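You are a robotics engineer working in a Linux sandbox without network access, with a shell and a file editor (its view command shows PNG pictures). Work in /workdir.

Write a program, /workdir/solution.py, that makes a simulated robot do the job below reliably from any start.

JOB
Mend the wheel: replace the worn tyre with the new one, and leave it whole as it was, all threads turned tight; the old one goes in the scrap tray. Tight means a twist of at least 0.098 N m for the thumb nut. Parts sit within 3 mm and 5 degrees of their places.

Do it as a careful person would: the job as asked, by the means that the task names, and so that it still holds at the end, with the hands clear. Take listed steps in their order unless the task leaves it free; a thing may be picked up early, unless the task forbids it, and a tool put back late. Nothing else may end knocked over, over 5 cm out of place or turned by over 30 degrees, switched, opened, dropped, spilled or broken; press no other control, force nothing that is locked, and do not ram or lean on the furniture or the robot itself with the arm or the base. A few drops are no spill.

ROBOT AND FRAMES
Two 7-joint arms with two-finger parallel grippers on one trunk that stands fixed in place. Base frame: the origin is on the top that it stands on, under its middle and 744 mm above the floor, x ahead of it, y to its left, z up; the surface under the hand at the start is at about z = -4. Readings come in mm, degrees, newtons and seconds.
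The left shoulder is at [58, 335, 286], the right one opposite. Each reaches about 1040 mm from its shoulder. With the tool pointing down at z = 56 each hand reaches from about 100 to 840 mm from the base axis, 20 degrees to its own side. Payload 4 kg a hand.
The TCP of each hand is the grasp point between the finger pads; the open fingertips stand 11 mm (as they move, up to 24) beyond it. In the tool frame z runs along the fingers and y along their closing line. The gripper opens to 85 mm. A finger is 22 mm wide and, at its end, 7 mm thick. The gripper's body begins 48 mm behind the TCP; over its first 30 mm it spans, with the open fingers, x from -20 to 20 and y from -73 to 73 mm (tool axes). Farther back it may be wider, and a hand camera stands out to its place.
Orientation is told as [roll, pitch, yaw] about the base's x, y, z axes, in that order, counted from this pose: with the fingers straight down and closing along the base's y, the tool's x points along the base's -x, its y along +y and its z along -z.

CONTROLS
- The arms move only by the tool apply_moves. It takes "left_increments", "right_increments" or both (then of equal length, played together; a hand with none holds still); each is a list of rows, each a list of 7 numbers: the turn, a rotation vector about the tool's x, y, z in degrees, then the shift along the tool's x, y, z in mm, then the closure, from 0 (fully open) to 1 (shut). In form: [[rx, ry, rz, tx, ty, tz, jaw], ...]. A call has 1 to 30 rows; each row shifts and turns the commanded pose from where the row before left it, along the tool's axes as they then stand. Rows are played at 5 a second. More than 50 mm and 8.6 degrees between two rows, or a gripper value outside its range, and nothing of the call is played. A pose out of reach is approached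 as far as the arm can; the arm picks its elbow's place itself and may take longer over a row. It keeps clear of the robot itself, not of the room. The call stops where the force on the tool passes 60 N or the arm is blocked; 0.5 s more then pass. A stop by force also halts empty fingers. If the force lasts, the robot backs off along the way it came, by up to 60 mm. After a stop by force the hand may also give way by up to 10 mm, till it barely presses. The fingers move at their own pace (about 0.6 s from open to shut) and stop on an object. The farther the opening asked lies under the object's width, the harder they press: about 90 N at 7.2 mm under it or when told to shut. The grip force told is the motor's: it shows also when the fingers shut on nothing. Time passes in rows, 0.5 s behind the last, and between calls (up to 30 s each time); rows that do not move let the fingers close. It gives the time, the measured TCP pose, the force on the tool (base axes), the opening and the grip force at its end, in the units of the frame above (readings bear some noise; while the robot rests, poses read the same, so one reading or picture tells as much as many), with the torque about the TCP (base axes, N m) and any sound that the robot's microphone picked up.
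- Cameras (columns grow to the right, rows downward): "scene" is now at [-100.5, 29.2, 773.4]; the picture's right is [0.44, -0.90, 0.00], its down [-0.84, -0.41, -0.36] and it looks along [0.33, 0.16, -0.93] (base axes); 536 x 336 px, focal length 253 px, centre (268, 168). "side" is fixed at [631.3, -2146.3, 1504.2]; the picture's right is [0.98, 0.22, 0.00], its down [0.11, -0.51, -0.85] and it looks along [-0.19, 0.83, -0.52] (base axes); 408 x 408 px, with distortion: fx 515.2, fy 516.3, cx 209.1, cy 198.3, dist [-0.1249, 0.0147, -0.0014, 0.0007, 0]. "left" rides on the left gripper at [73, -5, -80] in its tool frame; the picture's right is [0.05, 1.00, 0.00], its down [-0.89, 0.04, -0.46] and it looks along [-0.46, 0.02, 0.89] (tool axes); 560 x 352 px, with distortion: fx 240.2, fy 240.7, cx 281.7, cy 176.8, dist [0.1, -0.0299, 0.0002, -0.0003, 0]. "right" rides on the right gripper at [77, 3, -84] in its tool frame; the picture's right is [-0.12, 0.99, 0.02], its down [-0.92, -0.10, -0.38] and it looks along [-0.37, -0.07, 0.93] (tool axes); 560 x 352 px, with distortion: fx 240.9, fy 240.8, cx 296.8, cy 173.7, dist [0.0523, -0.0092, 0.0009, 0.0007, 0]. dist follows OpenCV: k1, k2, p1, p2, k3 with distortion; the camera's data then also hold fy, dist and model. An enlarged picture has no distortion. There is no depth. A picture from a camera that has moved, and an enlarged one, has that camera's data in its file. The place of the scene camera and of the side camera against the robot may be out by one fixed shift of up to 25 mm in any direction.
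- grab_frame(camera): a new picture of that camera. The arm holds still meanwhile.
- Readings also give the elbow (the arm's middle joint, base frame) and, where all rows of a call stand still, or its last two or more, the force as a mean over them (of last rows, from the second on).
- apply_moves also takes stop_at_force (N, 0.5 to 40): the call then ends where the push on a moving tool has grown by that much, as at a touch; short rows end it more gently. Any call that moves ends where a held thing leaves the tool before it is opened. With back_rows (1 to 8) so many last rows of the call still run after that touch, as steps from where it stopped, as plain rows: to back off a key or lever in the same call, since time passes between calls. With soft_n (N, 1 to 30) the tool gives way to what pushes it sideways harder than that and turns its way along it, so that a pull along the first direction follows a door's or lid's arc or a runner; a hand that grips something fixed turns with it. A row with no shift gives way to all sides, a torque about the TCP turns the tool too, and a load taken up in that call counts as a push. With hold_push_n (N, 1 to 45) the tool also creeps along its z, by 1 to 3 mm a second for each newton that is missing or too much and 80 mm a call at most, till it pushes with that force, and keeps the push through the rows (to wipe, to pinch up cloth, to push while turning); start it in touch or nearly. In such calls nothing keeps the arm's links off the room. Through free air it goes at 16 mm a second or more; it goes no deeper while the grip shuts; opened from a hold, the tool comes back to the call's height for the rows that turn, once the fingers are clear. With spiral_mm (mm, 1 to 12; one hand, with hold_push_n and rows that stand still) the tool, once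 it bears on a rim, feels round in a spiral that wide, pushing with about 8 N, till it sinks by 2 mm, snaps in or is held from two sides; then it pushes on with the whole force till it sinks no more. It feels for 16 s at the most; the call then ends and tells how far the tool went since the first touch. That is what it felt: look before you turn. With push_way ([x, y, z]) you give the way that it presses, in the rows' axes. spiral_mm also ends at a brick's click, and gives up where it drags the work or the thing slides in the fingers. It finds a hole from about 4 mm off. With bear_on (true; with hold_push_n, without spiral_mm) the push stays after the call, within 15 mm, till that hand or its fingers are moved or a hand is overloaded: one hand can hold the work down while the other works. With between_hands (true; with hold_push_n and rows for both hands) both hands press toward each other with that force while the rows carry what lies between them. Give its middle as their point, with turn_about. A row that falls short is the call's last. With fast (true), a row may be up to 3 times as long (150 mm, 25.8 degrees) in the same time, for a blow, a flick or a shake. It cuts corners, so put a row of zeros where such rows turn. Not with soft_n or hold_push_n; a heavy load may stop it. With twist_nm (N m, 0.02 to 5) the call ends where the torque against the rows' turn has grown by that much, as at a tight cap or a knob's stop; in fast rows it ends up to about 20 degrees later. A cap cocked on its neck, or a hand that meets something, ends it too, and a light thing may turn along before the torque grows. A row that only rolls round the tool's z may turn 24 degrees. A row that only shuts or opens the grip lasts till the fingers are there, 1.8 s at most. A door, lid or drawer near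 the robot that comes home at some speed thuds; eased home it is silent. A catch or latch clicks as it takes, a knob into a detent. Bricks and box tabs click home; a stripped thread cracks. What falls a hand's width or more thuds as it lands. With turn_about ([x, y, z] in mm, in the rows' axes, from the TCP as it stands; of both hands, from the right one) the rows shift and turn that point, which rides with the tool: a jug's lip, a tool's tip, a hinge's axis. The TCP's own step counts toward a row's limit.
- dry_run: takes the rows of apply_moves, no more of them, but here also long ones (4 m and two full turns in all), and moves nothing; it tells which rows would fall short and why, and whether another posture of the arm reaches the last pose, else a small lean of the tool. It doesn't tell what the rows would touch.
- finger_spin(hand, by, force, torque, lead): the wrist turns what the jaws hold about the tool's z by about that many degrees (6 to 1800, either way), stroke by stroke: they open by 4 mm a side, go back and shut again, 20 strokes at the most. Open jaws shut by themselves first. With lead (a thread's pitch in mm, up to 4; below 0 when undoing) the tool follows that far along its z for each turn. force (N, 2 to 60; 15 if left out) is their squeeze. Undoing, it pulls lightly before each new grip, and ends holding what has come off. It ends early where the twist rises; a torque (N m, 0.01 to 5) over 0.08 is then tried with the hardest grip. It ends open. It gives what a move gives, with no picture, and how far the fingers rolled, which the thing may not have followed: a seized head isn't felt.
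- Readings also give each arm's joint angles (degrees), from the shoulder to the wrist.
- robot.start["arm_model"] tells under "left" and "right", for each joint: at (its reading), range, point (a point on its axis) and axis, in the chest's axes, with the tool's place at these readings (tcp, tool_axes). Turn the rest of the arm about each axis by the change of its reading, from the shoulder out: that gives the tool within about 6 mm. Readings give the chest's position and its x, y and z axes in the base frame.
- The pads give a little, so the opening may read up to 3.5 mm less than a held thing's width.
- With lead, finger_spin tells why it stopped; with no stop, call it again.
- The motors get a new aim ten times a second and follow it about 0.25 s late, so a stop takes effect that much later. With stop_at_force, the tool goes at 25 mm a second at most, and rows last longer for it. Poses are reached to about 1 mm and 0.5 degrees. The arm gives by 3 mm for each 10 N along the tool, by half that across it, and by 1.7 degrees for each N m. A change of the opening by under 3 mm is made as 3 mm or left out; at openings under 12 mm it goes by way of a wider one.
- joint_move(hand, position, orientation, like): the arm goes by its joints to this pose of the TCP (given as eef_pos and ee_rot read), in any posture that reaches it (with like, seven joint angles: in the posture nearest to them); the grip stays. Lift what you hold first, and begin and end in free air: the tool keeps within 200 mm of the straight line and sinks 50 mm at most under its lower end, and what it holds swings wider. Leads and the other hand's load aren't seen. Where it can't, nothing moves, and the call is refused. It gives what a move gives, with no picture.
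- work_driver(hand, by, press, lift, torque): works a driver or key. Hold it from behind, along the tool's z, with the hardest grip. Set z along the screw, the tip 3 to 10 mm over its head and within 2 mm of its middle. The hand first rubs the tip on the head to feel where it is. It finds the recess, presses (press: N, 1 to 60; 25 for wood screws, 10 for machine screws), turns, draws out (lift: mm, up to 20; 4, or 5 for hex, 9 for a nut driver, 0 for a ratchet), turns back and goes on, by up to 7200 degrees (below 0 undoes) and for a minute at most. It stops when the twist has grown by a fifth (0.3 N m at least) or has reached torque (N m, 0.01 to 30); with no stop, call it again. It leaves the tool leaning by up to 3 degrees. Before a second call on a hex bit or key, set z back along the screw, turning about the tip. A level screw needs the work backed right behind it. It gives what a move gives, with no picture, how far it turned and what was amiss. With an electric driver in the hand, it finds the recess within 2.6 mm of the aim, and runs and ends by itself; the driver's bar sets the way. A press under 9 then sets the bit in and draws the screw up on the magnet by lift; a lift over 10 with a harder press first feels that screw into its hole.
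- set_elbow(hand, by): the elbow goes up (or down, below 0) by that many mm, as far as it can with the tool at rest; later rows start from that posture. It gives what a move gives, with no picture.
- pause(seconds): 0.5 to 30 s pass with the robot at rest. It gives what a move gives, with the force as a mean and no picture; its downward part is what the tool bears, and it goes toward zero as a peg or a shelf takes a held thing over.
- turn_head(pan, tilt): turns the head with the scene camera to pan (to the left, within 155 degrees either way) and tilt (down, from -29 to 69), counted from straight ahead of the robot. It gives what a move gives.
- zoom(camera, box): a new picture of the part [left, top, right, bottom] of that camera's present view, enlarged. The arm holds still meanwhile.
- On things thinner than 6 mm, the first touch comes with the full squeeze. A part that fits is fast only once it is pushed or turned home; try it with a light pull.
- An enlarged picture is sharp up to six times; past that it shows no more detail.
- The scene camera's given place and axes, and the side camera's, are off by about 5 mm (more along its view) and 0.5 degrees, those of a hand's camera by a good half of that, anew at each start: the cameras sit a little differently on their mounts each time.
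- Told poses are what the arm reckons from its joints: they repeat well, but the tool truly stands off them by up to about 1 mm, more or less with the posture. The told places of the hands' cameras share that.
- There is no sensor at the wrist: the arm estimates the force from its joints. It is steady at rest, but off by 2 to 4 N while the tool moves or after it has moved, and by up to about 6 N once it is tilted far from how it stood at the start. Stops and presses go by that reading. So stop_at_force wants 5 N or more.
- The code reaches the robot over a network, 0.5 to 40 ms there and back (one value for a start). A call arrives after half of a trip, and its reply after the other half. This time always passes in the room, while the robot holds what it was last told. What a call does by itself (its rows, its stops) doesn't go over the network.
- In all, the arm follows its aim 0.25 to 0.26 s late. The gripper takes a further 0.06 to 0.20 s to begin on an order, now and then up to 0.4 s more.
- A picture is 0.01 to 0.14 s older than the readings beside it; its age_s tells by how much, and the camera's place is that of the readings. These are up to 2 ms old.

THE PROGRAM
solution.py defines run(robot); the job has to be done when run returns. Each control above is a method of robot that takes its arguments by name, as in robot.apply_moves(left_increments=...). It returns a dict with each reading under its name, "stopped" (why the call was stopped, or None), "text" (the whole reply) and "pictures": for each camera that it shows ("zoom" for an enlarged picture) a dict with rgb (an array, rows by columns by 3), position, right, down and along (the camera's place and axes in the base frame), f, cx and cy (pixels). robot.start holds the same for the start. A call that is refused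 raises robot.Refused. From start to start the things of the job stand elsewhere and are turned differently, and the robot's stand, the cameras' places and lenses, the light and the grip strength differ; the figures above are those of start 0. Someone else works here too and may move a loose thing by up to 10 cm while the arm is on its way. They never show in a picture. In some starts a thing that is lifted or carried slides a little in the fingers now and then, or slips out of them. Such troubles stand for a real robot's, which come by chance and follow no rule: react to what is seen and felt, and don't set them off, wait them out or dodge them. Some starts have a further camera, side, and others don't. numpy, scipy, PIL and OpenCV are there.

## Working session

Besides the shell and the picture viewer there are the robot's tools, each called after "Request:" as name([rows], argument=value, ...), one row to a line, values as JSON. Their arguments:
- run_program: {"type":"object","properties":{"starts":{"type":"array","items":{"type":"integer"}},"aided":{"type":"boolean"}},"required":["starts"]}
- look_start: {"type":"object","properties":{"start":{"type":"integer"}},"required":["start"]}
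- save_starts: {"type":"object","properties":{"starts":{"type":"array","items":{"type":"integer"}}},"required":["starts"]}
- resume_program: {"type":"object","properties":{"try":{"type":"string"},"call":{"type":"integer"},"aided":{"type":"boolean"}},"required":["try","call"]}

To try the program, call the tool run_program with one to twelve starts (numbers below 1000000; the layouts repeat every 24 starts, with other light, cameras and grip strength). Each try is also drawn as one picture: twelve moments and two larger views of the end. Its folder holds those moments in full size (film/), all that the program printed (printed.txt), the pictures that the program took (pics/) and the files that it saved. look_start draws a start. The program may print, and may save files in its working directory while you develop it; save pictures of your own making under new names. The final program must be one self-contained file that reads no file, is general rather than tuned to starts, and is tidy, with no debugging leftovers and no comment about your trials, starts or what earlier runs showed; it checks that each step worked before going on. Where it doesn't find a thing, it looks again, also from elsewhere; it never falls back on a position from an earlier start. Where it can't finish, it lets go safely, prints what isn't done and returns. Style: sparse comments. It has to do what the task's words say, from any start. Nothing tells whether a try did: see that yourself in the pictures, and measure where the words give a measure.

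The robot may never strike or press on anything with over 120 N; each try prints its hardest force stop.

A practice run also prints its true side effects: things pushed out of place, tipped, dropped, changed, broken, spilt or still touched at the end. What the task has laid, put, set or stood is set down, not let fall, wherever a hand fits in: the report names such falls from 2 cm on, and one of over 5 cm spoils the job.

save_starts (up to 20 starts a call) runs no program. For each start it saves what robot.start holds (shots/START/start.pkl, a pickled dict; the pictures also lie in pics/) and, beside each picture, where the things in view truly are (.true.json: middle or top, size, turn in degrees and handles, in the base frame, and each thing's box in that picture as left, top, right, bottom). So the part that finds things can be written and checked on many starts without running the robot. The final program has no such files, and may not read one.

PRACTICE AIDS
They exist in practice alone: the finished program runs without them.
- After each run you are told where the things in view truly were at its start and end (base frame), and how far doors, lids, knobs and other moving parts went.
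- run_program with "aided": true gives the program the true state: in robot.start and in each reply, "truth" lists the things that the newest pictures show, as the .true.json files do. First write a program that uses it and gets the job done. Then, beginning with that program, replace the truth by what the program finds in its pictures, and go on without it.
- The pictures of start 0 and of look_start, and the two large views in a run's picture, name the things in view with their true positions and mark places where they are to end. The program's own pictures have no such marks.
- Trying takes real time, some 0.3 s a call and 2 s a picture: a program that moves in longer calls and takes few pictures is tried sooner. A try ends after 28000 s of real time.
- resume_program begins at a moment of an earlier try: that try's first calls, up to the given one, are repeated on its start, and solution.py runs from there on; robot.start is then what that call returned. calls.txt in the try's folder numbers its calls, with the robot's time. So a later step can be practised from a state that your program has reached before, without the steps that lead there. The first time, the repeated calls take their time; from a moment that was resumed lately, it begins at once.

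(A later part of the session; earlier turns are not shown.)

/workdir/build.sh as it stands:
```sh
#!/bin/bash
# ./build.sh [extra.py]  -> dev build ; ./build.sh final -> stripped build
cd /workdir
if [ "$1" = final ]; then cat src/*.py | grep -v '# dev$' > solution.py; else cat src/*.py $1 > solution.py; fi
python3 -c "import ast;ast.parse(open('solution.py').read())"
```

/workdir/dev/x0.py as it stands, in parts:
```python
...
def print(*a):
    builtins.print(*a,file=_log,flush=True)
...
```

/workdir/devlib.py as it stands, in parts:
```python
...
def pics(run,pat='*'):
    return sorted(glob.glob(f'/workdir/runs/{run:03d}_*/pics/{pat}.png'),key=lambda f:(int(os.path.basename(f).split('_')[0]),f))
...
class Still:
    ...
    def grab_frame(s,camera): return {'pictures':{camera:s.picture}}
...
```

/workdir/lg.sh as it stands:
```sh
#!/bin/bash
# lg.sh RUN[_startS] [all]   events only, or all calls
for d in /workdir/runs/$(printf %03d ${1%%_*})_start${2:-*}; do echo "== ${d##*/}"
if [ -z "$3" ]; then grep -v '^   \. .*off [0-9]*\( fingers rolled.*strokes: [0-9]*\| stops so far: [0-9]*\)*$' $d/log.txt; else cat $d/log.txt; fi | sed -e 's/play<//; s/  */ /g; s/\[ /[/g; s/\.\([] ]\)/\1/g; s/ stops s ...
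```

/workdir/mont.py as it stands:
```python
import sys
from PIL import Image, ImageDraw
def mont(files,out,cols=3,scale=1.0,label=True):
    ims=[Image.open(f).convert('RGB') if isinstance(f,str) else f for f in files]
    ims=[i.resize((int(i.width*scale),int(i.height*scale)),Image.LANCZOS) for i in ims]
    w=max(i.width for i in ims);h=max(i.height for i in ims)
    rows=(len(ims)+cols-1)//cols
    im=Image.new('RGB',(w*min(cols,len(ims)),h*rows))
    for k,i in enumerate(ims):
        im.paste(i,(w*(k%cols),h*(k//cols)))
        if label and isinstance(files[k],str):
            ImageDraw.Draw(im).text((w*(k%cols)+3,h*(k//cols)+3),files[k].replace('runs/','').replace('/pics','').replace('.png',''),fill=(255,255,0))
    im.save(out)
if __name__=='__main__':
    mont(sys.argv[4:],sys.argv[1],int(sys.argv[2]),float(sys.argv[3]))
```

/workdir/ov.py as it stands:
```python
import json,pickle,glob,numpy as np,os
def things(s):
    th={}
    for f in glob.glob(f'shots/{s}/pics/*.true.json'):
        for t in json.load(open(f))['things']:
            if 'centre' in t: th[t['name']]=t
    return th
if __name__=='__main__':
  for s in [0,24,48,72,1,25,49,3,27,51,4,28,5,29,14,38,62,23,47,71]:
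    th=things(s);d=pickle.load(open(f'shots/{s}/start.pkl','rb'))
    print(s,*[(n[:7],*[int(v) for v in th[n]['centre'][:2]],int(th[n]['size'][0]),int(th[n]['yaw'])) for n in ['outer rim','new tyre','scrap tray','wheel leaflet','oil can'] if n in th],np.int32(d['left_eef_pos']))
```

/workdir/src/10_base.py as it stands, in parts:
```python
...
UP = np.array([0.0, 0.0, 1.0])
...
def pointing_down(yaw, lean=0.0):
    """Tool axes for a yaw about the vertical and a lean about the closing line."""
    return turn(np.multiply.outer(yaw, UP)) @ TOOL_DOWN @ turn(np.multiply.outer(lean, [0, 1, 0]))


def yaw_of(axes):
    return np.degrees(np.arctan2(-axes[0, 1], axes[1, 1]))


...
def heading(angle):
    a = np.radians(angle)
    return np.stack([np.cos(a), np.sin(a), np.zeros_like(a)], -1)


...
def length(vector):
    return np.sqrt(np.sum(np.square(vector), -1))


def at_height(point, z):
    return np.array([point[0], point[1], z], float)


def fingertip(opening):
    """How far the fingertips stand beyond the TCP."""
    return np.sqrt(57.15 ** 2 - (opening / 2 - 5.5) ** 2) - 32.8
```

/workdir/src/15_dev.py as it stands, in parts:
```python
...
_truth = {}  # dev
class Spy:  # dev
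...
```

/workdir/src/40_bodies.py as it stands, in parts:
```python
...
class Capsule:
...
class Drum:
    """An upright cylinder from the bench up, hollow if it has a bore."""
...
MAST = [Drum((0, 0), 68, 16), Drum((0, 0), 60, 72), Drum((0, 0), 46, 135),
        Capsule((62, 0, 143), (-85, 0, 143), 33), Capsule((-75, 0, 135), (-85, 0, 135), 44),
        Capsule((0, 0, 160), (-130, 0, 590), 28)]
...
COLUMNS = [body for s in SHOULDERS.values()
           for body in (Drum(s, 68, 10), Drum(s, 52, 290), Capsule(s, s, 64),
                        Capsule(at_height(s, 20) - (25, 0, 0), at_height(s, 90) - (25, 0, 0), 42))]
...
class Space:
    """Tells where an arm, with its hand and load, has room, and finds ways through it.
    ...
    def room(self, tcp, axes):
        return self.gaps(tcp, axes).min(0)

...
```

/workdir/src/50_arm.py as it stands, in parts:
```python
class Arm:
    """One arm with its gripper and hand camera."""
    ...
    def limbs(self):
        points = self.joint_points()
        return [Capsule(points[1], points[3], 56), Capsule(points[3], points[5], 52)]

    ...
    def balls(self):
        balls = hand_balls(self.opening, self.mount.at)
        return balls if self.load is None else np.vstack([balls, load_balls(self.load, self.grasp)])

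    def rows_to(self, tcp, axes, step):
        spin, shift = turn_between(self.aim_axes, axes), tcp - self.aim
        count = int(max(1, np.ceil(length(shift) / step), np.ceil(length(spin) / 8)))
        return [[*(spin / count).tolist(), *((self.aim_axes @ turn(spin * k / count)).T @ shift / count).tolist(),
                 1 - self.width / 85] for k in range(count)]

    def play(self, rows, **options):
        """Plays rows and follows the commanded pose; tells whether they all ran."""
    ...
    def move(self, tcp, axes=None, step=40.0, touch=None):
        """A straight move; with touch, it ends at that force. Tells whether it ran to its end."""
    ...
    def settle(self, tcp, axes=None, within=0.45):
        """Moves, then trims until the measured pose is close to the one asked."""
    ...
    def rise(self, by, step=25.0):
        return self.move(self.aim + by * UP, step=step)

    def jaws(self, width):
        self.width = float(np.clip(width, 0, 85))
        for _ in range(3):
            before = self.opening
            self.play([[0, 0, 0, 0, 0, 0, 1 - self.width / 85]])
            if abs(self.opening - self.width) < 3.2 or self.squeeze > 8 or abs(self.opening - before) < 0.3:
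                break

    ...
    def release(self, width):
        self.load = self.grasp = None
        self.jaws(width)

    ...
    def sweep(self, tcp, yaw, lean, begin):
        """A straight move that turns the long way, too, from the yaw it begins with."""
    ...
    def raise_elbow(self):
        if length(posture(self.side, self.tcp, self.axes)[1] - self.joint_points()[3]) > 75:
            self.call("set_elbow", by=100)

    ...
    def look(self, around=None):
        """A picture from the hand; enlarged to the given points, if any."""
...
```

Request:
resume_program(try="024_start20", call=228, aided=true)

```text
start 20: the program ran to its end; ended at 957 s after 514 calls; force stops 0; side effects: none; picture: runs/031_start20/film.png
truly, at the start (base frame, mm): new tyre middle [157.0, -474.0, 4.0], turned -177.0 degrees; outer rim middle [177.0, -202.0, 53.0], turned -90.0 degrees; reflector ring middle [177.0, -202.0, 58.0], turned -90.0 degrees; flanged bush middle [177.0, -202.0, 68.0], turned -90.0 degrees; thumb nut middle [177.0, -202.0, 89.0], turned -90.0 degrees; axle cap middle [177.0, -202.0, 102.0], turned -90.0 degrees; worn tyre middle [177.0, -202.0, 36.0], turned -90.0 degrees; scrap tray top [194.0, 104.0, -4.0], turned -62.0 degrees; wheel leaflet middle [518.0, -163.0, 134.0], turned -84.0 degrees; oil can middle [530.0, -691.0, 79.0], turned -91.0 degrees
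truly, at the end (base frame, mm): inner rim middle [177.0, -201.0, 27.0], turned -87.0 degrees; new tyre middle [157.0, -474.0, 4.0], turned -177.0 degrees; outer rim middle [310.0, -88.0, 6.0], turned -89.0 degrees; reflector ring middle [310.0, -88.0, 12.0], turned -89.0 degrees; flanged bush middle [310.0, -88.0, 21.0], turned -89.0 degrees; thumb nut middle [114.0, -87.0, -3.0], turned 56.0 degrees; axle cap middle [221.0, -322.0, -1.0], turned -150.0 degrees; worn tyre middle [177.0, -201.0, 36.0], turned -87.0 degrees; scrap tray top [194.0, 104.0, -4.0], turned -62.0 degrees; scrap tray middle [194.0, 104.0, 4.0], turned -62.0 degrees; oil can middle [530.0, -691.0, 79.0], turned -91.0 degrees; wheel leaflet middle [518.0, -163.0, 134.0], turned -84.0 degrees
[{'name': 'inner rim', 'centre': [177.0, -202.0, 27.0], 'size': [108.0, 108.0, 14.0], 'yaw': -90.0, 'tilt': 0, 'foot_top_z': [20.0, 35.0]}, {'name': 'worn tyre', 'centre': [177.0, -202.0, 36.0], 'size': [145.0, 145.0, 25.0], 'yaw': -90.0, 'tilt': 0, 'foot_top_z': [24.0, 49.0]}]
0 21 63 0 S---  None None
0 21 68 0 SSSS  None None
0 10 70 0 SSSS  None None
5 10 63 0 SSSS  None None
10 10 63 0 SSSS  None None
15 10 63 0 SSSS  None None
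30 10 63 0 SSSS  None None
-30 10 63 0 SSSS  None None
-60 10 63 0 SSSS  None None
0 10 63 1.5 SS-S  None None
0 10 63 -1.5 SSSS  None None
0 10 63 -3 SSSS  None None
```

```bash
cd /workdir && cat > dev/e11.py <<'EOF'
def run(robot):
    robot=Spy(robot)
    robot.start=dict(robot.start,pictures=robot.grab_frame(camera='left')['pictures']);a=Arm(robot,'left');a.width=38.6
    p=a.tcp.copy();A=a.aim_axes;hub=np.array([177.3,-201.7,23.])
    def st():
        v=a.look();s=_truth['inner rim']['centre'][2]>29;print('S%d'%(_truth['worn tyre']['centre'][2]-_truth['inner rim']['centre'][2]) if s else '-',end=' ')
        return s
    q=at_height(p,63);out=at_height(q-hub,0);out/=length(out)
    for k in range(3):
        a.move(q+8*UP,step=8);a.settle(q);a.jaws(10)
        for j in range(9): a.play(a.rows_to(a.aim+.4*UP,a.aim_axes,1));print(a.force[2],end=' ')
        a.rise(12);st();print()
        a.move(q+3*UP,step=4);a.settle(q);a.release(38.6)
    for how in ['shake']*3+['tap']*3+['spin']*2+['drop']*2:
        a.settle(q);a.jaws(10);a.rise(8,4);print(how,end=' ')
        j=1-a.width/85
        if st():
            if how=='shake': a.play([[0,0,0,0,0,-55,j],[0,0,0,0,0,55,j]]*4,fast=True)
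            if how=='tap': a.play([[0,0,0,0,5,-4,j],[0,0,0,0,-10,-4,j],[0,0,0,0,5,-4,j]]*3)
            if how=='spin': a.play([[0,0,8,0,0,-4,j],[0,0,-8,0,0,-4,j]]*4,turn_about=(A.T@(at_height(hub,63)-q)).tolist())
            if how=='drop': a.release(38.6);a.settle(q);a.jaws(10);a.rise(16,4)
            st()
        print(a.stopped)
        a.move(q+3*UP,A,step=4);a.settle(q);a.release(38.6)
    a.move(at_height(q,125));a.move(at_height(hub,125)-A[:,0]*75,A);a.look(hub+10*UP+55*heading(np.arange(0.,360,30)))
EOF
./build.sh dev/e11.py
```

```text
(no output)
```

Request:
resume_program(try="024_start20", call=228, aided=true)

```text
start 20: the program ran to its end; ended at 675 s after 176 calls; force stops 0; side effects: none; picture: runs/032_start20/film.png
truly, at the start (base frame, mm): new tyre middle [157.0, -474.0, 4.0], turned -177.0 degrees; outer rim middle [177.0, -202.0, 53.0], turned -90.0 degrees; reflector ring middle [177.0, -202.0, 58.0], turned -90.0 degrees; flanged bush middle [177.0, -202.0, 68.0], turned -90.0 degrees; thumb nut middle [177.0, -202.0, 89.0], turned -90.0 degrees; axle cap middle [177.0, -202.0, 102.0], turned -90.0 degrees; worn tyre middle [177.0, -202.0, 36.0], turned -90.0 degrees; scrap tray top [194.0, 104.0, -4.0], turned -62.0 degrees; wheel leaflet middle [518.0, -163.0, 134.0], turned -84.0 degrees; oil can middle [530.0, -691.0, 79.0], turned -91.0 degrees
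truly, at the end (base frame, mm): inner rim middle [177.0, -202.0, 27.0], turned -91.0 degrees; new tyre middle [157.0, -474.0, 4.0], turned -177.0 degrees; outer rim middle [310.0, -88.0, 6.0], turned -89.0 degrees; reflector ring middle [310.0, -88.0, 12.0], turned -89.0 degrees; flanged bush middle [310.0, -88.0, 21.0], turned -89.0 degrees; thumb nut middle [114.0, -87.0, -3.0], turned 56.0 degrees; axle cap middle [221.0, -322.0, -1.0], turned -150.0 degrees; worn tyre middle [177.0, -202.0, 36.0], turned -91.0 degrees; scrap tray top [194.0, 104.0, -4.0], turned -62.0 degrees; scrap tray middle [194.0, 104.0, 4.0], turned -62.0 degrees; oil can middle [530.0, -691.0, 79.0], turned -91.0 degrees; wheel leaflet middle [518.0, -163.0, 134.0], turned -84.0 degrees
1.8 1.7 -1.1 -1.0 -1.2 -1.4 -1.3 -1.4 -1.4 S22 
1.1 1.2 1.3 1.4 0.9 1.1 -0.7 -0.9 -0.9 - 
1.0 1.5 1.5 1.5 1.4 1.4 1.5 1.5 -0.3 S9 
shake S9 S8 None
shake - None
shake - None
tap S9 S9 None
tap S9 S9 None
tap S9 S9 None
spin S9 S9 None
spin S9 S9 None
drop S9 S9 None
drop S9 S9 None
```

```bash
cd /workdir && python3 - <<'EOF'
from devlib import *
fs=[f for f in pics(32) if 'scene' not in f]
print(fs[:5],fs[-1])
mont([Image.open(f) for f in fs[1:4]+fs[-1:]],'m.png',2,1.3)
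EOF
```

```text
['/workdir/runs/032_start20/pics/273_left.png', '/workdir/runs/032_start20/pics/287_left.png', '/workdir/runs/032_start20/pics/309_left.png', '/workdir/runs/032_start20/pics/330_left.png', '/workdir/runs/032_start20/pics/337_left.png'] /workdir/runs/032_start20/pics/452_zoom.png
```

View /workdir/m.png

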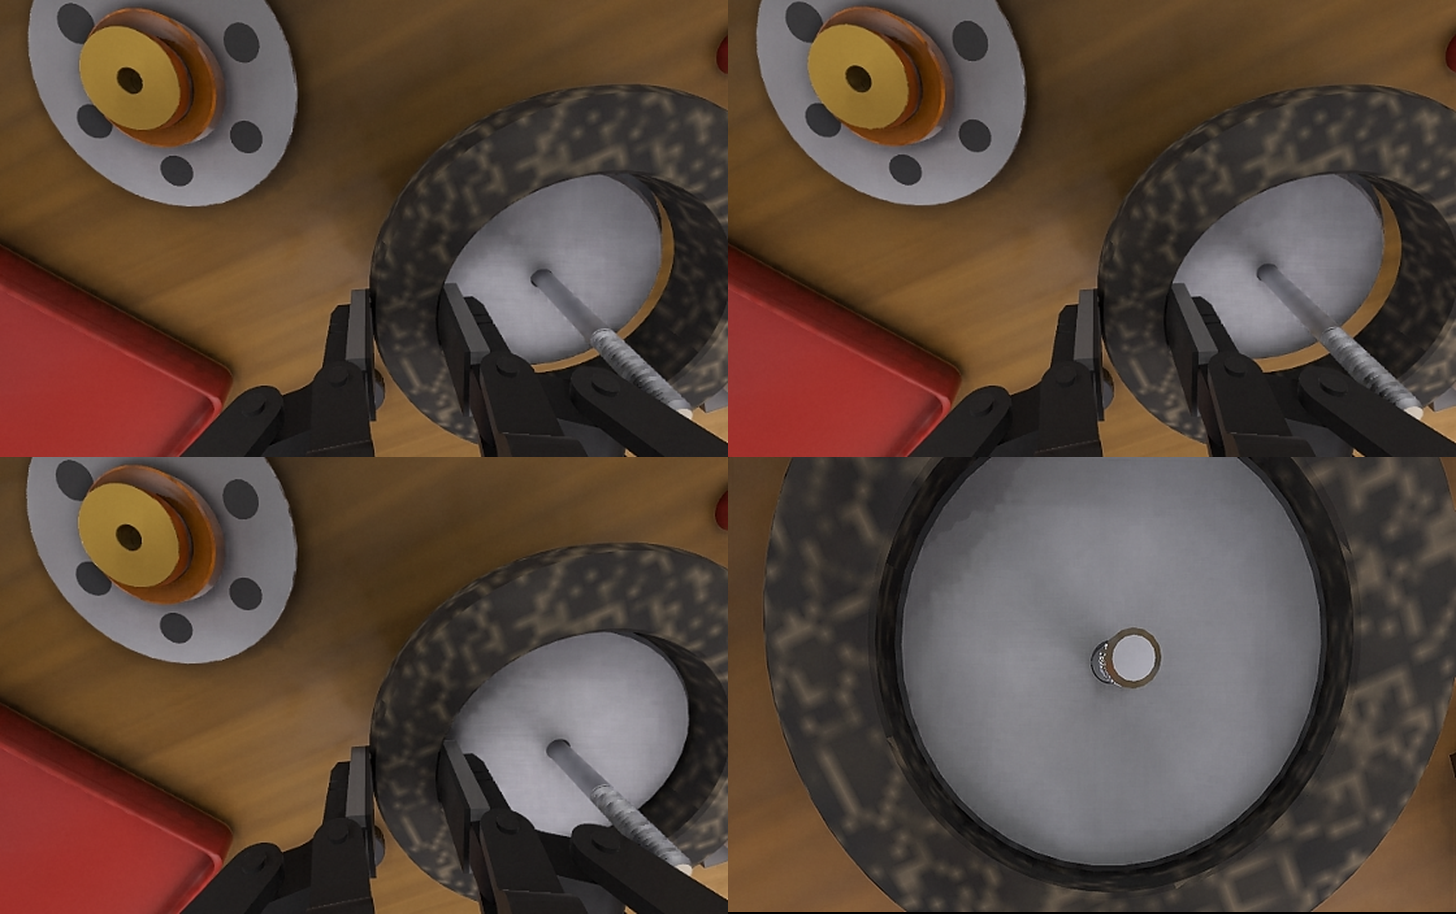

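```bash
cd /workdir && cat > dev/e11.py <<'EOF'
def run(robot):
    robot=Spy(robot)
    robot.start=dict(robot.start,pictures={**robot.grab_frame(camera='left')['pictures'],**robot.grab_frame(camera='right')['pictures']});a=Arm(robot,'left');a.width=38.6;b=Arm(robot,'right')
    p=a.tcp.copy();A=a.aim_axes;hub=np.array([177.3,-201.7,23.])
    def st():
        v=a.look();s=_truth['inner rim']['centre'][2]>29;print('S%d'%(_truth['worn tyre']['centre'][2]-_truth['inner rim']['centre'][2]) if s else '-',end=' ')
        return s
    q=at_height(p,63);out=at_height(q-hub,0);out/=length(out)
    a.move(q+8*UP,step=8);a.settle(q)
    b.jaws(0)
    mine=[Capsule(c,c,r) for c,r in ((a.tcp+a.axes@k[:3],k[3]) for k in a.balls())]+a.limbs()
    sp=Space('right',b.balls(),mine+COLUMNS+MAST+[Drum(hub,1,102),Drum(hub,73,48,53)],a.limbs())
    best=[]
    for lean in (-35,-25,25,35):
        yaws=np.arange(0.,360,10);ax=pointing_down(yaws,lean)
        for be in range(0,360,20):
            t=hub+(11+11*abs(np.sin(np.radians(lean))))*UP+22*heading(float(be))-fingertip(0)*ax[...,2]
            r=np.min([sp.room(t-k*ax[...,2],ax) for k in (0,40,80)],0);k=r.argmax();best.append((r[k],lean,be,yaws[k],t[k]))
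    r,lean,be,yaw,t=max(best,key=lambda e:e[0]);print(r,lean,be,yaw,t,b.tcp,yaw_of(b.axes))
    B=pointing_down(yaw,lean);pre=t-80*B[:,2]
    route=sp.route((*b.aim,yaw_of(b.axes),0),(*pre,yaw,lean),[b.aim[2],pre[2],220]);print(route.round())
    for u,v in zip(route,route[1:]): b.sweep(v[:3],*v[3:],u[3]);b.raise_elbow()
    b.move(t-8*B[:,2],step=8,touch=8)
    for k in range(8):
        a.settle(q);a.jaws(10);a.rise(4,2)
        st();a.move(q,step=2)
        b.move(b.aim-16*UP,step=1.5,touch=12);z0=b.tcp[2];print('press',b.force[2],end=' ')
        for j in range(14):
            a.play(a.rows_to(a.aim+1.5*UP,a.aim_axes,2));print(round(a.force[2]),end=' ')
            if j>2 and a.force[2]>-3.5: break
        st();print(a.tcp[2]-63)
        b.move(t-8*B[:,2],step=4)
        a.move(q+3*UP,A,step=4);a.settle(q);a.release(38.6)
    b.move(pre);a.rise(60)
EOF
./build.sh dev/e11.py
```

```text
(no output)
```

Request:
resume_program(try="024_start20", call=228, aided=true)

```text
start 20: the program ran to its end; ended at 662 s after 160 calls; force stops 0; side effects: none; picture: runs/033_start20/film.png
truly, at the start (base frame, mm): new tyre middle [157.0, -474.0, 4.0], turned -177.0 degrees; outer rim middle [177.0, -202.0, 53.0], turned -90.0 degrees; reflector ring middle [177.0, -202.0, 58.0], turned -90.0 degrees; flanged bush middle [177.0, -202.0, 68.0], turned -90.0 degrees; thumb nut middle [177.0, -202.0, 89.0], turned -90.0 degrees; axle cap middle [177.0, -202.0, 102.0], turned -90.0 degrees; worn tyre middle [177.0, -202.0, 36.0], turned -90.0 degrees; scrap tray top [194.0, 104.0, -4.0], turned -62.0 degrees; wheel leaflet middle [518.0, -163.0, 134.0], turned -84.0 degrees; oil can middle [530.0, -691.0, 79.0], turned -91.0 degrees
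truly, at the end (base frame, mm): inner rim middle [177.0, -202.0, 27.0], turned -90.0 degrees; new tyre middle [157.0, -474.0, 4.0], turned -177.0 degrees; outer rim middle [310.0, -88.0, 6.0], turned -89.0 degrees; reflector ring middle [310.0, -88.0, 12.0], turned -89.0 degrees; flanged bush middle [310.0, -88.0, 21.0], turned -89.0 degrees; axle spacer middle [310.0, -267.0, -4.0], turned -88.0 degrees; thumb nut middle [114.0, -87.0, -3.0], turned 56.0 degrees; axle cap middle [221.0, -322.0, -1.0], turned -150.0 degrees; worn tyre middle [178.0, -202.0, 36.0], turned -88.0 degrees; scrap tray top [194.0, 104.0, -4.0], turned -62.0 degrees; scrap tray middle [194.0, 104.0, 4.0], turned -62.0 degrees; wheel leaflet middle [518.0, -163.0, 134.0], turned -84.0 degrees
5.885653 -35 280 130.0 [ 190.00000664 -233.94824064   60.03839656] [ 269.5 -694.   338. ] 119.99999999999999
[[ 270. -694.  338.  120.    0.]
 [ 270. -694.  126.  120.  -35.]
 [ 219. -269.  126.  130.  -35.]
 [ 219. -269.  126.  130.  -35.]]
S9 press 0.6 0 -2 -2 -2 - 5.599999999999994
S9 press 0.3 -2 -5 -7 -8 -4 -3 - 8.099999999999994
S9 press 0.3 1 -2 -3 -1 - 5.799999999999997
S9 press -0.9 0 -3 -6 -8 -10 -12 -7 -4 -5 -6 -8 -9 -8 -9 - 16.799999999999997
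S9 press -1.2 -2 -4 -6 -8 -8 -9 -12 -8 -8 -8 -10 -12 -11 -10 - 14.900000000000006
- press 0.8 -1 -2 -1 -3 - 5.700000000000003
- press 0.6 -1 -3 0 -3 - 6.599999999999994
- press 2.0 2 0 -1 -2 - 6.200000000000003
```

```bash
cd /workdir && cat > dev/e12.py <<'EOF'
def run(robot):
    robot=Spy(robot)
    robot.start=dict(robot.start,pictures=robot.grab_frame(camera='left')['pictures']);a=Arm(robot,'left');a.width=4
    p=a.tcp.copy()
    for j in range(16):
        a.play(a.rows_to(a.aim+4*UP,a.aim_axes,2));print(4*j+4,a.force,(a.tcp-p).round(1),a.stopped,a.sound)
        if a.sound or a.stopped: break
EOF
./build.sh dev/e12.py; W=150 ./lg.sh 24 5 all | grep touch_cap
```

```text
  33 l 60.6 jaws<touch_cap [274.9 -309.6 163.3] 140 F [-0.9 1.3 1.9] op 0.0 70.3
  39 l 69.8 move<touch_cap [273.6 -308.2 137.4] 140 F [-0.9 1.7 4.8] op 0.0 77.7
  40 l 70.7 move<touch_cap [273.5 -308.2 137.4] 140 F [-1.2 2.7 7.5] op 0.0 77.8
  41 l 71.4 move<touch_cap [274 -307.5 151.8] 140 F [-1.5 -0.4 -0.1] op 0.0 69.7
```

Request:
resume_program(try="024_start5", call=50, aided=true)

```text
start 5: the program ran to its end; ended at 92 s after 10 calls; force stops 0; side effects: wheel cap is still touched; picture: runs/034_start5/film.png
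truly, at the start (base frame, mm): new tyre middle [144.0, -106.0, 10.0], turned 180.0 degrees; outer rim middle [273.0, -308.0, 58.0], turned -40.0 degrees; reflector ring middle [273.0, -308.0, 63.0], turned -40.0 degrees; flanged bush middle [273.0, -308.0, 72.0], turned -40.0 degrees; thumb nut middle [273.0, -308.0, 93.0], turned -40.0 degrees; axle cap middle [273.0, -308.0, 106.0], turned -40.0 degrees; worn tyre middle [273.0, -308.0, 41.0], turned -40.0 degrees; scrap tray top [478.0, -555.0, 1.0], turned -44.0 degrees; wheel leaflet middle [473.0, -67.0, 131.0], turned -43.0 degrees; scrap tray middle [478.0, -555.0, 9.0], turned -44.0 degrees
truly, at the end (base frame, mm): new tyre middle [144.0, -106.0, 10.0], turned 180.0 degrees; outer rim middle [273.0, -308.0, 58.0], turned -40.0 degrees; reflector ring middle [273.0, -308.0, 63.0], turned -40.0 degrees; flanged bush middle [273.0, -308.0, 72.0], turned -40.0 degrees; axle spacer middle [273.0, -308.0, 83.0], turned -40.0 degrees; thumb nut middle [273.0, -308.0, 93.0], turned -40.0 degrees; axle cap middle [272.0, -308.0, 106.0], turned -38.0 degrees; worn tyre middle [273.0, -308.0, 41.0], turned -40.0 degrees; scrap tray top [478.0, -555.0, 1.0], turned -44.0 degrees; wheel leaflet middle [473.0, -67.0, 131.0], turned -43.0 degrees; scrap tray middle [478.0, -555.0, 9.0], turned -44.0 degrees
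4 [-0.7 -3.1 -7.1] [0. 0. 0.] None 
8 [ -0.3  -4.  -11.7] [ 0.  -0.1  0. ] None 
12 [  0.5  -6.5 -13.7] [ 0.  -0.1  0. ] None 
16 [  1.   -8.7 -14.5] [ 0.1 -0.1  0. ] None 
20 [  1.7 -10.5 -15. ] [ 0.1 -0.2  0. ] None 
24 [  2.  -11.7 -15.2] [ 0.1 -0.3  0. ] None 
28 [  2.5 -13.4 -15.8] [ 0.1 -0.3  0. ] None 
32 [  2.8 -15.4 -16.6] [ 0.1 -0.4  0. ] None 
36 [-1.5  1.   0.5] [ 0.3 -0.4 -0.1] stopped in row 2 (left hand): the arm was blocked; the commanded pose is now the measured one
```

```bash
cd /workdir && ./build.sh && wc -l src/* && cat src/10_base.py src/15_dev.py src/20_view.py
```

```text
    71 src/10_base.py
    73 src/15_dev.py
    52 src/20_view.py
   188 src/30_shapes.py
   248 src/35_finding.py
   210 src/40_bodies.py
   196 src/50_arm.py
   332 src/60_scene.py
   605 src/70_repair.py
  1975 total
"""Replaces the worn tyre of a rollator wheel.

The cap, nut, spacer and outer rim (with its bush and reflector) are laid on the bench, the
tyres are swapped, and the parts go back on in reverse order. Units: mm, degrees, newtons.
"""
from contextlib import suppress

import cv2
import numpy as np
from scipy import ndimage, sparse
from scipy.optimize import least_squares
from scipy.sparse.csgraph import dijkstra
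from scipy.spatial.transform import Rotation

UP = np.array([0.0, 0.0, 1.0])
TOOL_DOWN = np.diag([-1.0, 1.0, -1.0])


class Stuck(Exception):
    """A step that can't be carried out."""


class Missed(Stuck):
    """A step that failed this time and may be tried again."""


class Lost(Missed):
    """The held thing has left the fingers."""


def turn(vector):
    return Rotation.from_rotvec(vector, degrees=True).as_matrix()


def turn_between(a, b):
    return Rotation.from_matrix(a.T @ b).as_rotvec(degrees=True)


def pointing_down(yaw, lean=0.0):
    """Tool axes for a yaw about the vertical and a lean about the closing line."""
    return turn(np.multiply.outer(yaw, UP)) @ TOOL_DOWN @ turn(np.multiply.outer(lean, [0, 1, 0]))


def yaw_of(axes):
    return np.degrees(np.arctan2(-axes[0, 1], axes[1, 1]))


def wrap(angle):
    return (angle + 180) % 360 - 180


def heading(angle):
    a = np.radians(angle)
    return np.stack([np.cos(a), np.sin(a), np.zeros_like(a)], -1)


def bearing(vector):
    return np.degrees(np.arctan2(vector[..., 1], vector[..., 0]))


def length(vector):
    return np.sqrt(np.sum(np.square(vector), -1))


def at_height(point, z):
    return np.array([point[0], point[1], z], float)


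def fingertip(opening):
    """How far the fingertips stand beyond the TCP."""
    return np.sqrt(57.15 ** 2 - (opening / 2 - 5.5) ** 2) - 32.8
import pickle, time, sys  # dev
_logf = None  # dev
_t0 = time.time()  # dev
def log(*a):  # dev
    global _logf  # dev
    if _logf is None: _logf = open("log.txt", "w")  # dev
    with np.printoptions(precision=1, suppress=True, linewidth=200):  # dev
        print(*[round(float(x), 2) if isinstance(x, (float, np.floating)) else x for x in a], file=_logf, flush=True)  # dev
def log_reply(arm):  # dev
    r = arm.reply  # dev
    extra = [l for l in r["text"].split("\n") if not l.startswith(("left_", "right_", "chest", "head", "t:")) and "joints allow" not in l]  # dev
    who = "<".join(sys._getframe(k).f_code.co_name for k in (3, 4, 5) if _depth() > k)  # dev
    log("   .", _calls[0], arm.side[0], r["t"], who, arm.tcp, round(yaw_of(arm.axes)), "F", arm.force, "op", arm.opening, arm.squeeze, "q", arm.joints.round().astype(int), "off", round(length(posture(arm.side, arm.tcp, arm.axes)[1] - arm.joint_points()[3])), *[e.replace("the force on the tool changed by as much as was asked; the commanded pose now lies on the row's line, as far along as the tool got", "TOUCH") for e in extra])  # dev
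def _depth():  # dev
    f, n = sys._getframe(1), 0  # dev
    while f: f, n = f.f_back, n + 1  # dev
    return n  # dev
_calls = [0]  # dev
_truth = {}  # dev
class Spy:  # dev
    def __init__(self, robot): self._r = robot; self.start = robot.start; self.Refused = robot.Refused; self.note(robot.start)  # dev
    def note(self, r):  # dev
        if r.get("pictures"): _truth.update({t["name"]: dict(t, call=_calls[0]) for t in r.get("truth") or [] if "centre" in t})  # dev
    def __getattr__(self, n):  # dev
        def f(**k):  # dev
            _calls[0] += 1  # dev
            r = getattr(self._r, n)(**k); self.note(r)  # dev
            return r  # dev
        return f  # dev
def dump(name, **k):  # dev
    for v in list(k.values()) + list(k.get("views", [])):  # dev
        if isinstance(v, View): v.blurred = {}  # dev
    def pack(v):  # dev
        if isinstance(v, View): return ("View", dict(v.__dict__, rgb=cv2.imencode(".png", v.rgb.astype(np.uint8))[1], open=cv2.imencode(".png", v.open)[1]))  # dev
        if isinstance(v, Pose): return ("Pose", v.__dict__)  # dev
        if isinstance(v, list): return [pack(x) for x in v]  # dev
        return v  # dev
    with open(f"d{_calls[0]:04d}_{name.replace(' ', '_')}.pkl", "wb") as f: pickle.dump({a: pack(b) for a, b in k.items()}, f)  # dev
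def off(thing, pose=None):  # dev
    t = _truth.get({"spacer": "axle spacer"}.get(thing.name, thing.name))  # dev
    if not t or t["call"] < _calls[0] - 1: return "-"  # dev
    p = pose or thing.pose  # dev
    c = p.place(UP * (15.5 * thing.shape.scale if thing.kind == "rim" else thing.shape.height / 2))  # dev
    return f"ERR{(c - t['centre']).round(1)} tilt {p.tilt():.1f}/{t.get('tilt')}"  # dev
def keep(what, view, thing, prior, seen):  # dev
    dump(what + "_" + thing.name, view=view, shape=thing.shape.__dict__, prior=prior, seen=seen, truth=dict(_truth))  # dev
def flat(o, memo):  # dev
    if isinstance(o, Spy): return ("@robot",)  # dev
    if type(o).__name__ in ("Repair", "Arm", "Thing", "Shape", "Pose", "View", "Bench", "Block", "Drum"):  # dev
        if id(o) in memo: return ("@ref", id(o))  # dev
        memo.add(id(o)); d = dict(o.__dict__)  # dev
        if isinstance(o, View): d.update(rgb=o.rgb.astype(np.uint8), blurred={})  # dev
        if isinstance(o, Arm): d.update(reply=None)  # dev
        return ("@obj", id(o), type(o).__name__, {k: flat(v, memo) for k, v in d.items()})  # dev
    if isinstance(o, (list, set)): return ("@" + type(o).__name__, [flat(v, memo) for v in o])  # dev
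    return o  # dev
def unflat(o, memo, robot):  # dev
    if not (isinstance(o, tuple) and o and isinstance(o[0], str) and o[0][0] == "@"): return o  # dev
    if o[0] == "@robot": return robot  # dev
    if o[0] == "@ref": return memo[o[1]]  # dev
    if o[0] != "@obj": return (list if o[0] == "@list" else set)(unflat(v, memo, robot) for v in o[1])  # dev
    x = memo[o[1]] = object.__new__(globals()[o[2]])  # dev
    x.__dict__.update({k: unflat(v, memo, robot) for k, v in o[3].items()})  # dev
    if o[2] == "View": x.rgb = x.rgb.astype(np.float32)  # dev
    return x  # dev
def save_state(repair, k):  # dev
    import gzip  # dev
    with gzip.open(f"state{k:02d}.pkl.gz", "wb", 1) as f: pickle.dump((k, _calls[0], flat(repair, set())), f)  # dev
def load_state(robot, path=None):  # dev
    import gzip, base64  # dev
    k, _calls[0], o = pickle.loads(gzip.decompress(open(path, "rb").read() if path else base64.b64decode(RESUME)))  # dev
    repair = unflat(o, {}, robot)  # dev
    return repair, repair.steps()[k:]  # dev


class View:
    """A picture with its camera; a hand's picture also knows where the fingers are."""

    def __init__(self, picture):
        self.rgb = np.asarray(picture["rgb"], np.float32)
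        self.eye = np.array(picture["position"], float)
        self.axes = np.column_stack([picture[k] for k in ("right", "down", "along")])
        self.focal = np.array([picture["f"], picture.get("fy", picture["f"])])
        self.middle = np.array([picture["cx"], picture["cy"]]) - 0.5
        self.dist = picture.get("dist")
        self.size = np.array(self.rgb.shape[1::-1])
        self.open = np.ones(self.rgb.shape[:2], np.uint8)
        self.tcp = self.tool = None
        self.blurred = {}

    def project(self, points):
        local = (points - self.eye) @ self.axes
        flat = local[..., :2] / np.maximum(local[..., 2:], 1e-3)
        if self.dist is not None:
            k1, k2, p1, p2, k3 = self.dist
            x, y = np.clip(flat[..., 0], -2, 2), np.clip(flat[..., 1], -2, 2)
            r2 = np.minimum(x * x + y * y, 2.2)
            skew = np.stack([2 * p1 * x * y + p2 * (r2 + 2 * x * x),
                             p1 * (r2 + 2 * y * y) + 2 * p2 * x * y], -1)
            flat = flat * (1 + r2 * (k1 + r2 * (k2 + r2 * k3)))[..., None] + skew
        return np.clip(flat * self.focal + self.middle, -9000, 9000)

    def shows(self, pixels):
        return self.sample(pixels, self.open.astype(np.float32), cv2.BORDER_CONSTANT) > 0.99

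    def sample(self, pixels, image=None, border=cv2.BORDER_REPLICATE):
        image = self.rgb if image is None else image
        flat = np.asarray(pixels, np.float32).reshape(-1, 2)
        padded = np.resize(flat, (len(flat) // 512 + 1, 512, 2))
        values = cv2.remap(image, padded, None, cv2.INTER_LINEAR, borderMode=border)
        return values.reshape(-1, *image.shape[2:])[:len(flat)].reshape(pixels.shape[:-1] + image.shape[2:])

    def tones(self, blur):
        if blur not in self.blurred:
            self.blurred[blur] = np.log(cv2.GaussianBlur(self.rgb, (0, 0), blur) + 60)
        return self.blurred[blur]

    def hide(self, corners):
        """Marks the outline of a convex body as blocked."""
        corners = corners[(corners - self.eye) @ self.axes[:, 2] > 10]
        if len(corners) > 2:
            cv2.fillConvexPoly(self.open, cv2.convexHull(self.project(corners).astype(np.int32)), 0)

    def pixel_size(self, point):
        return max((point - self.eye) @ self.axes[:, 2], 1.0) / self.focal[0]
```

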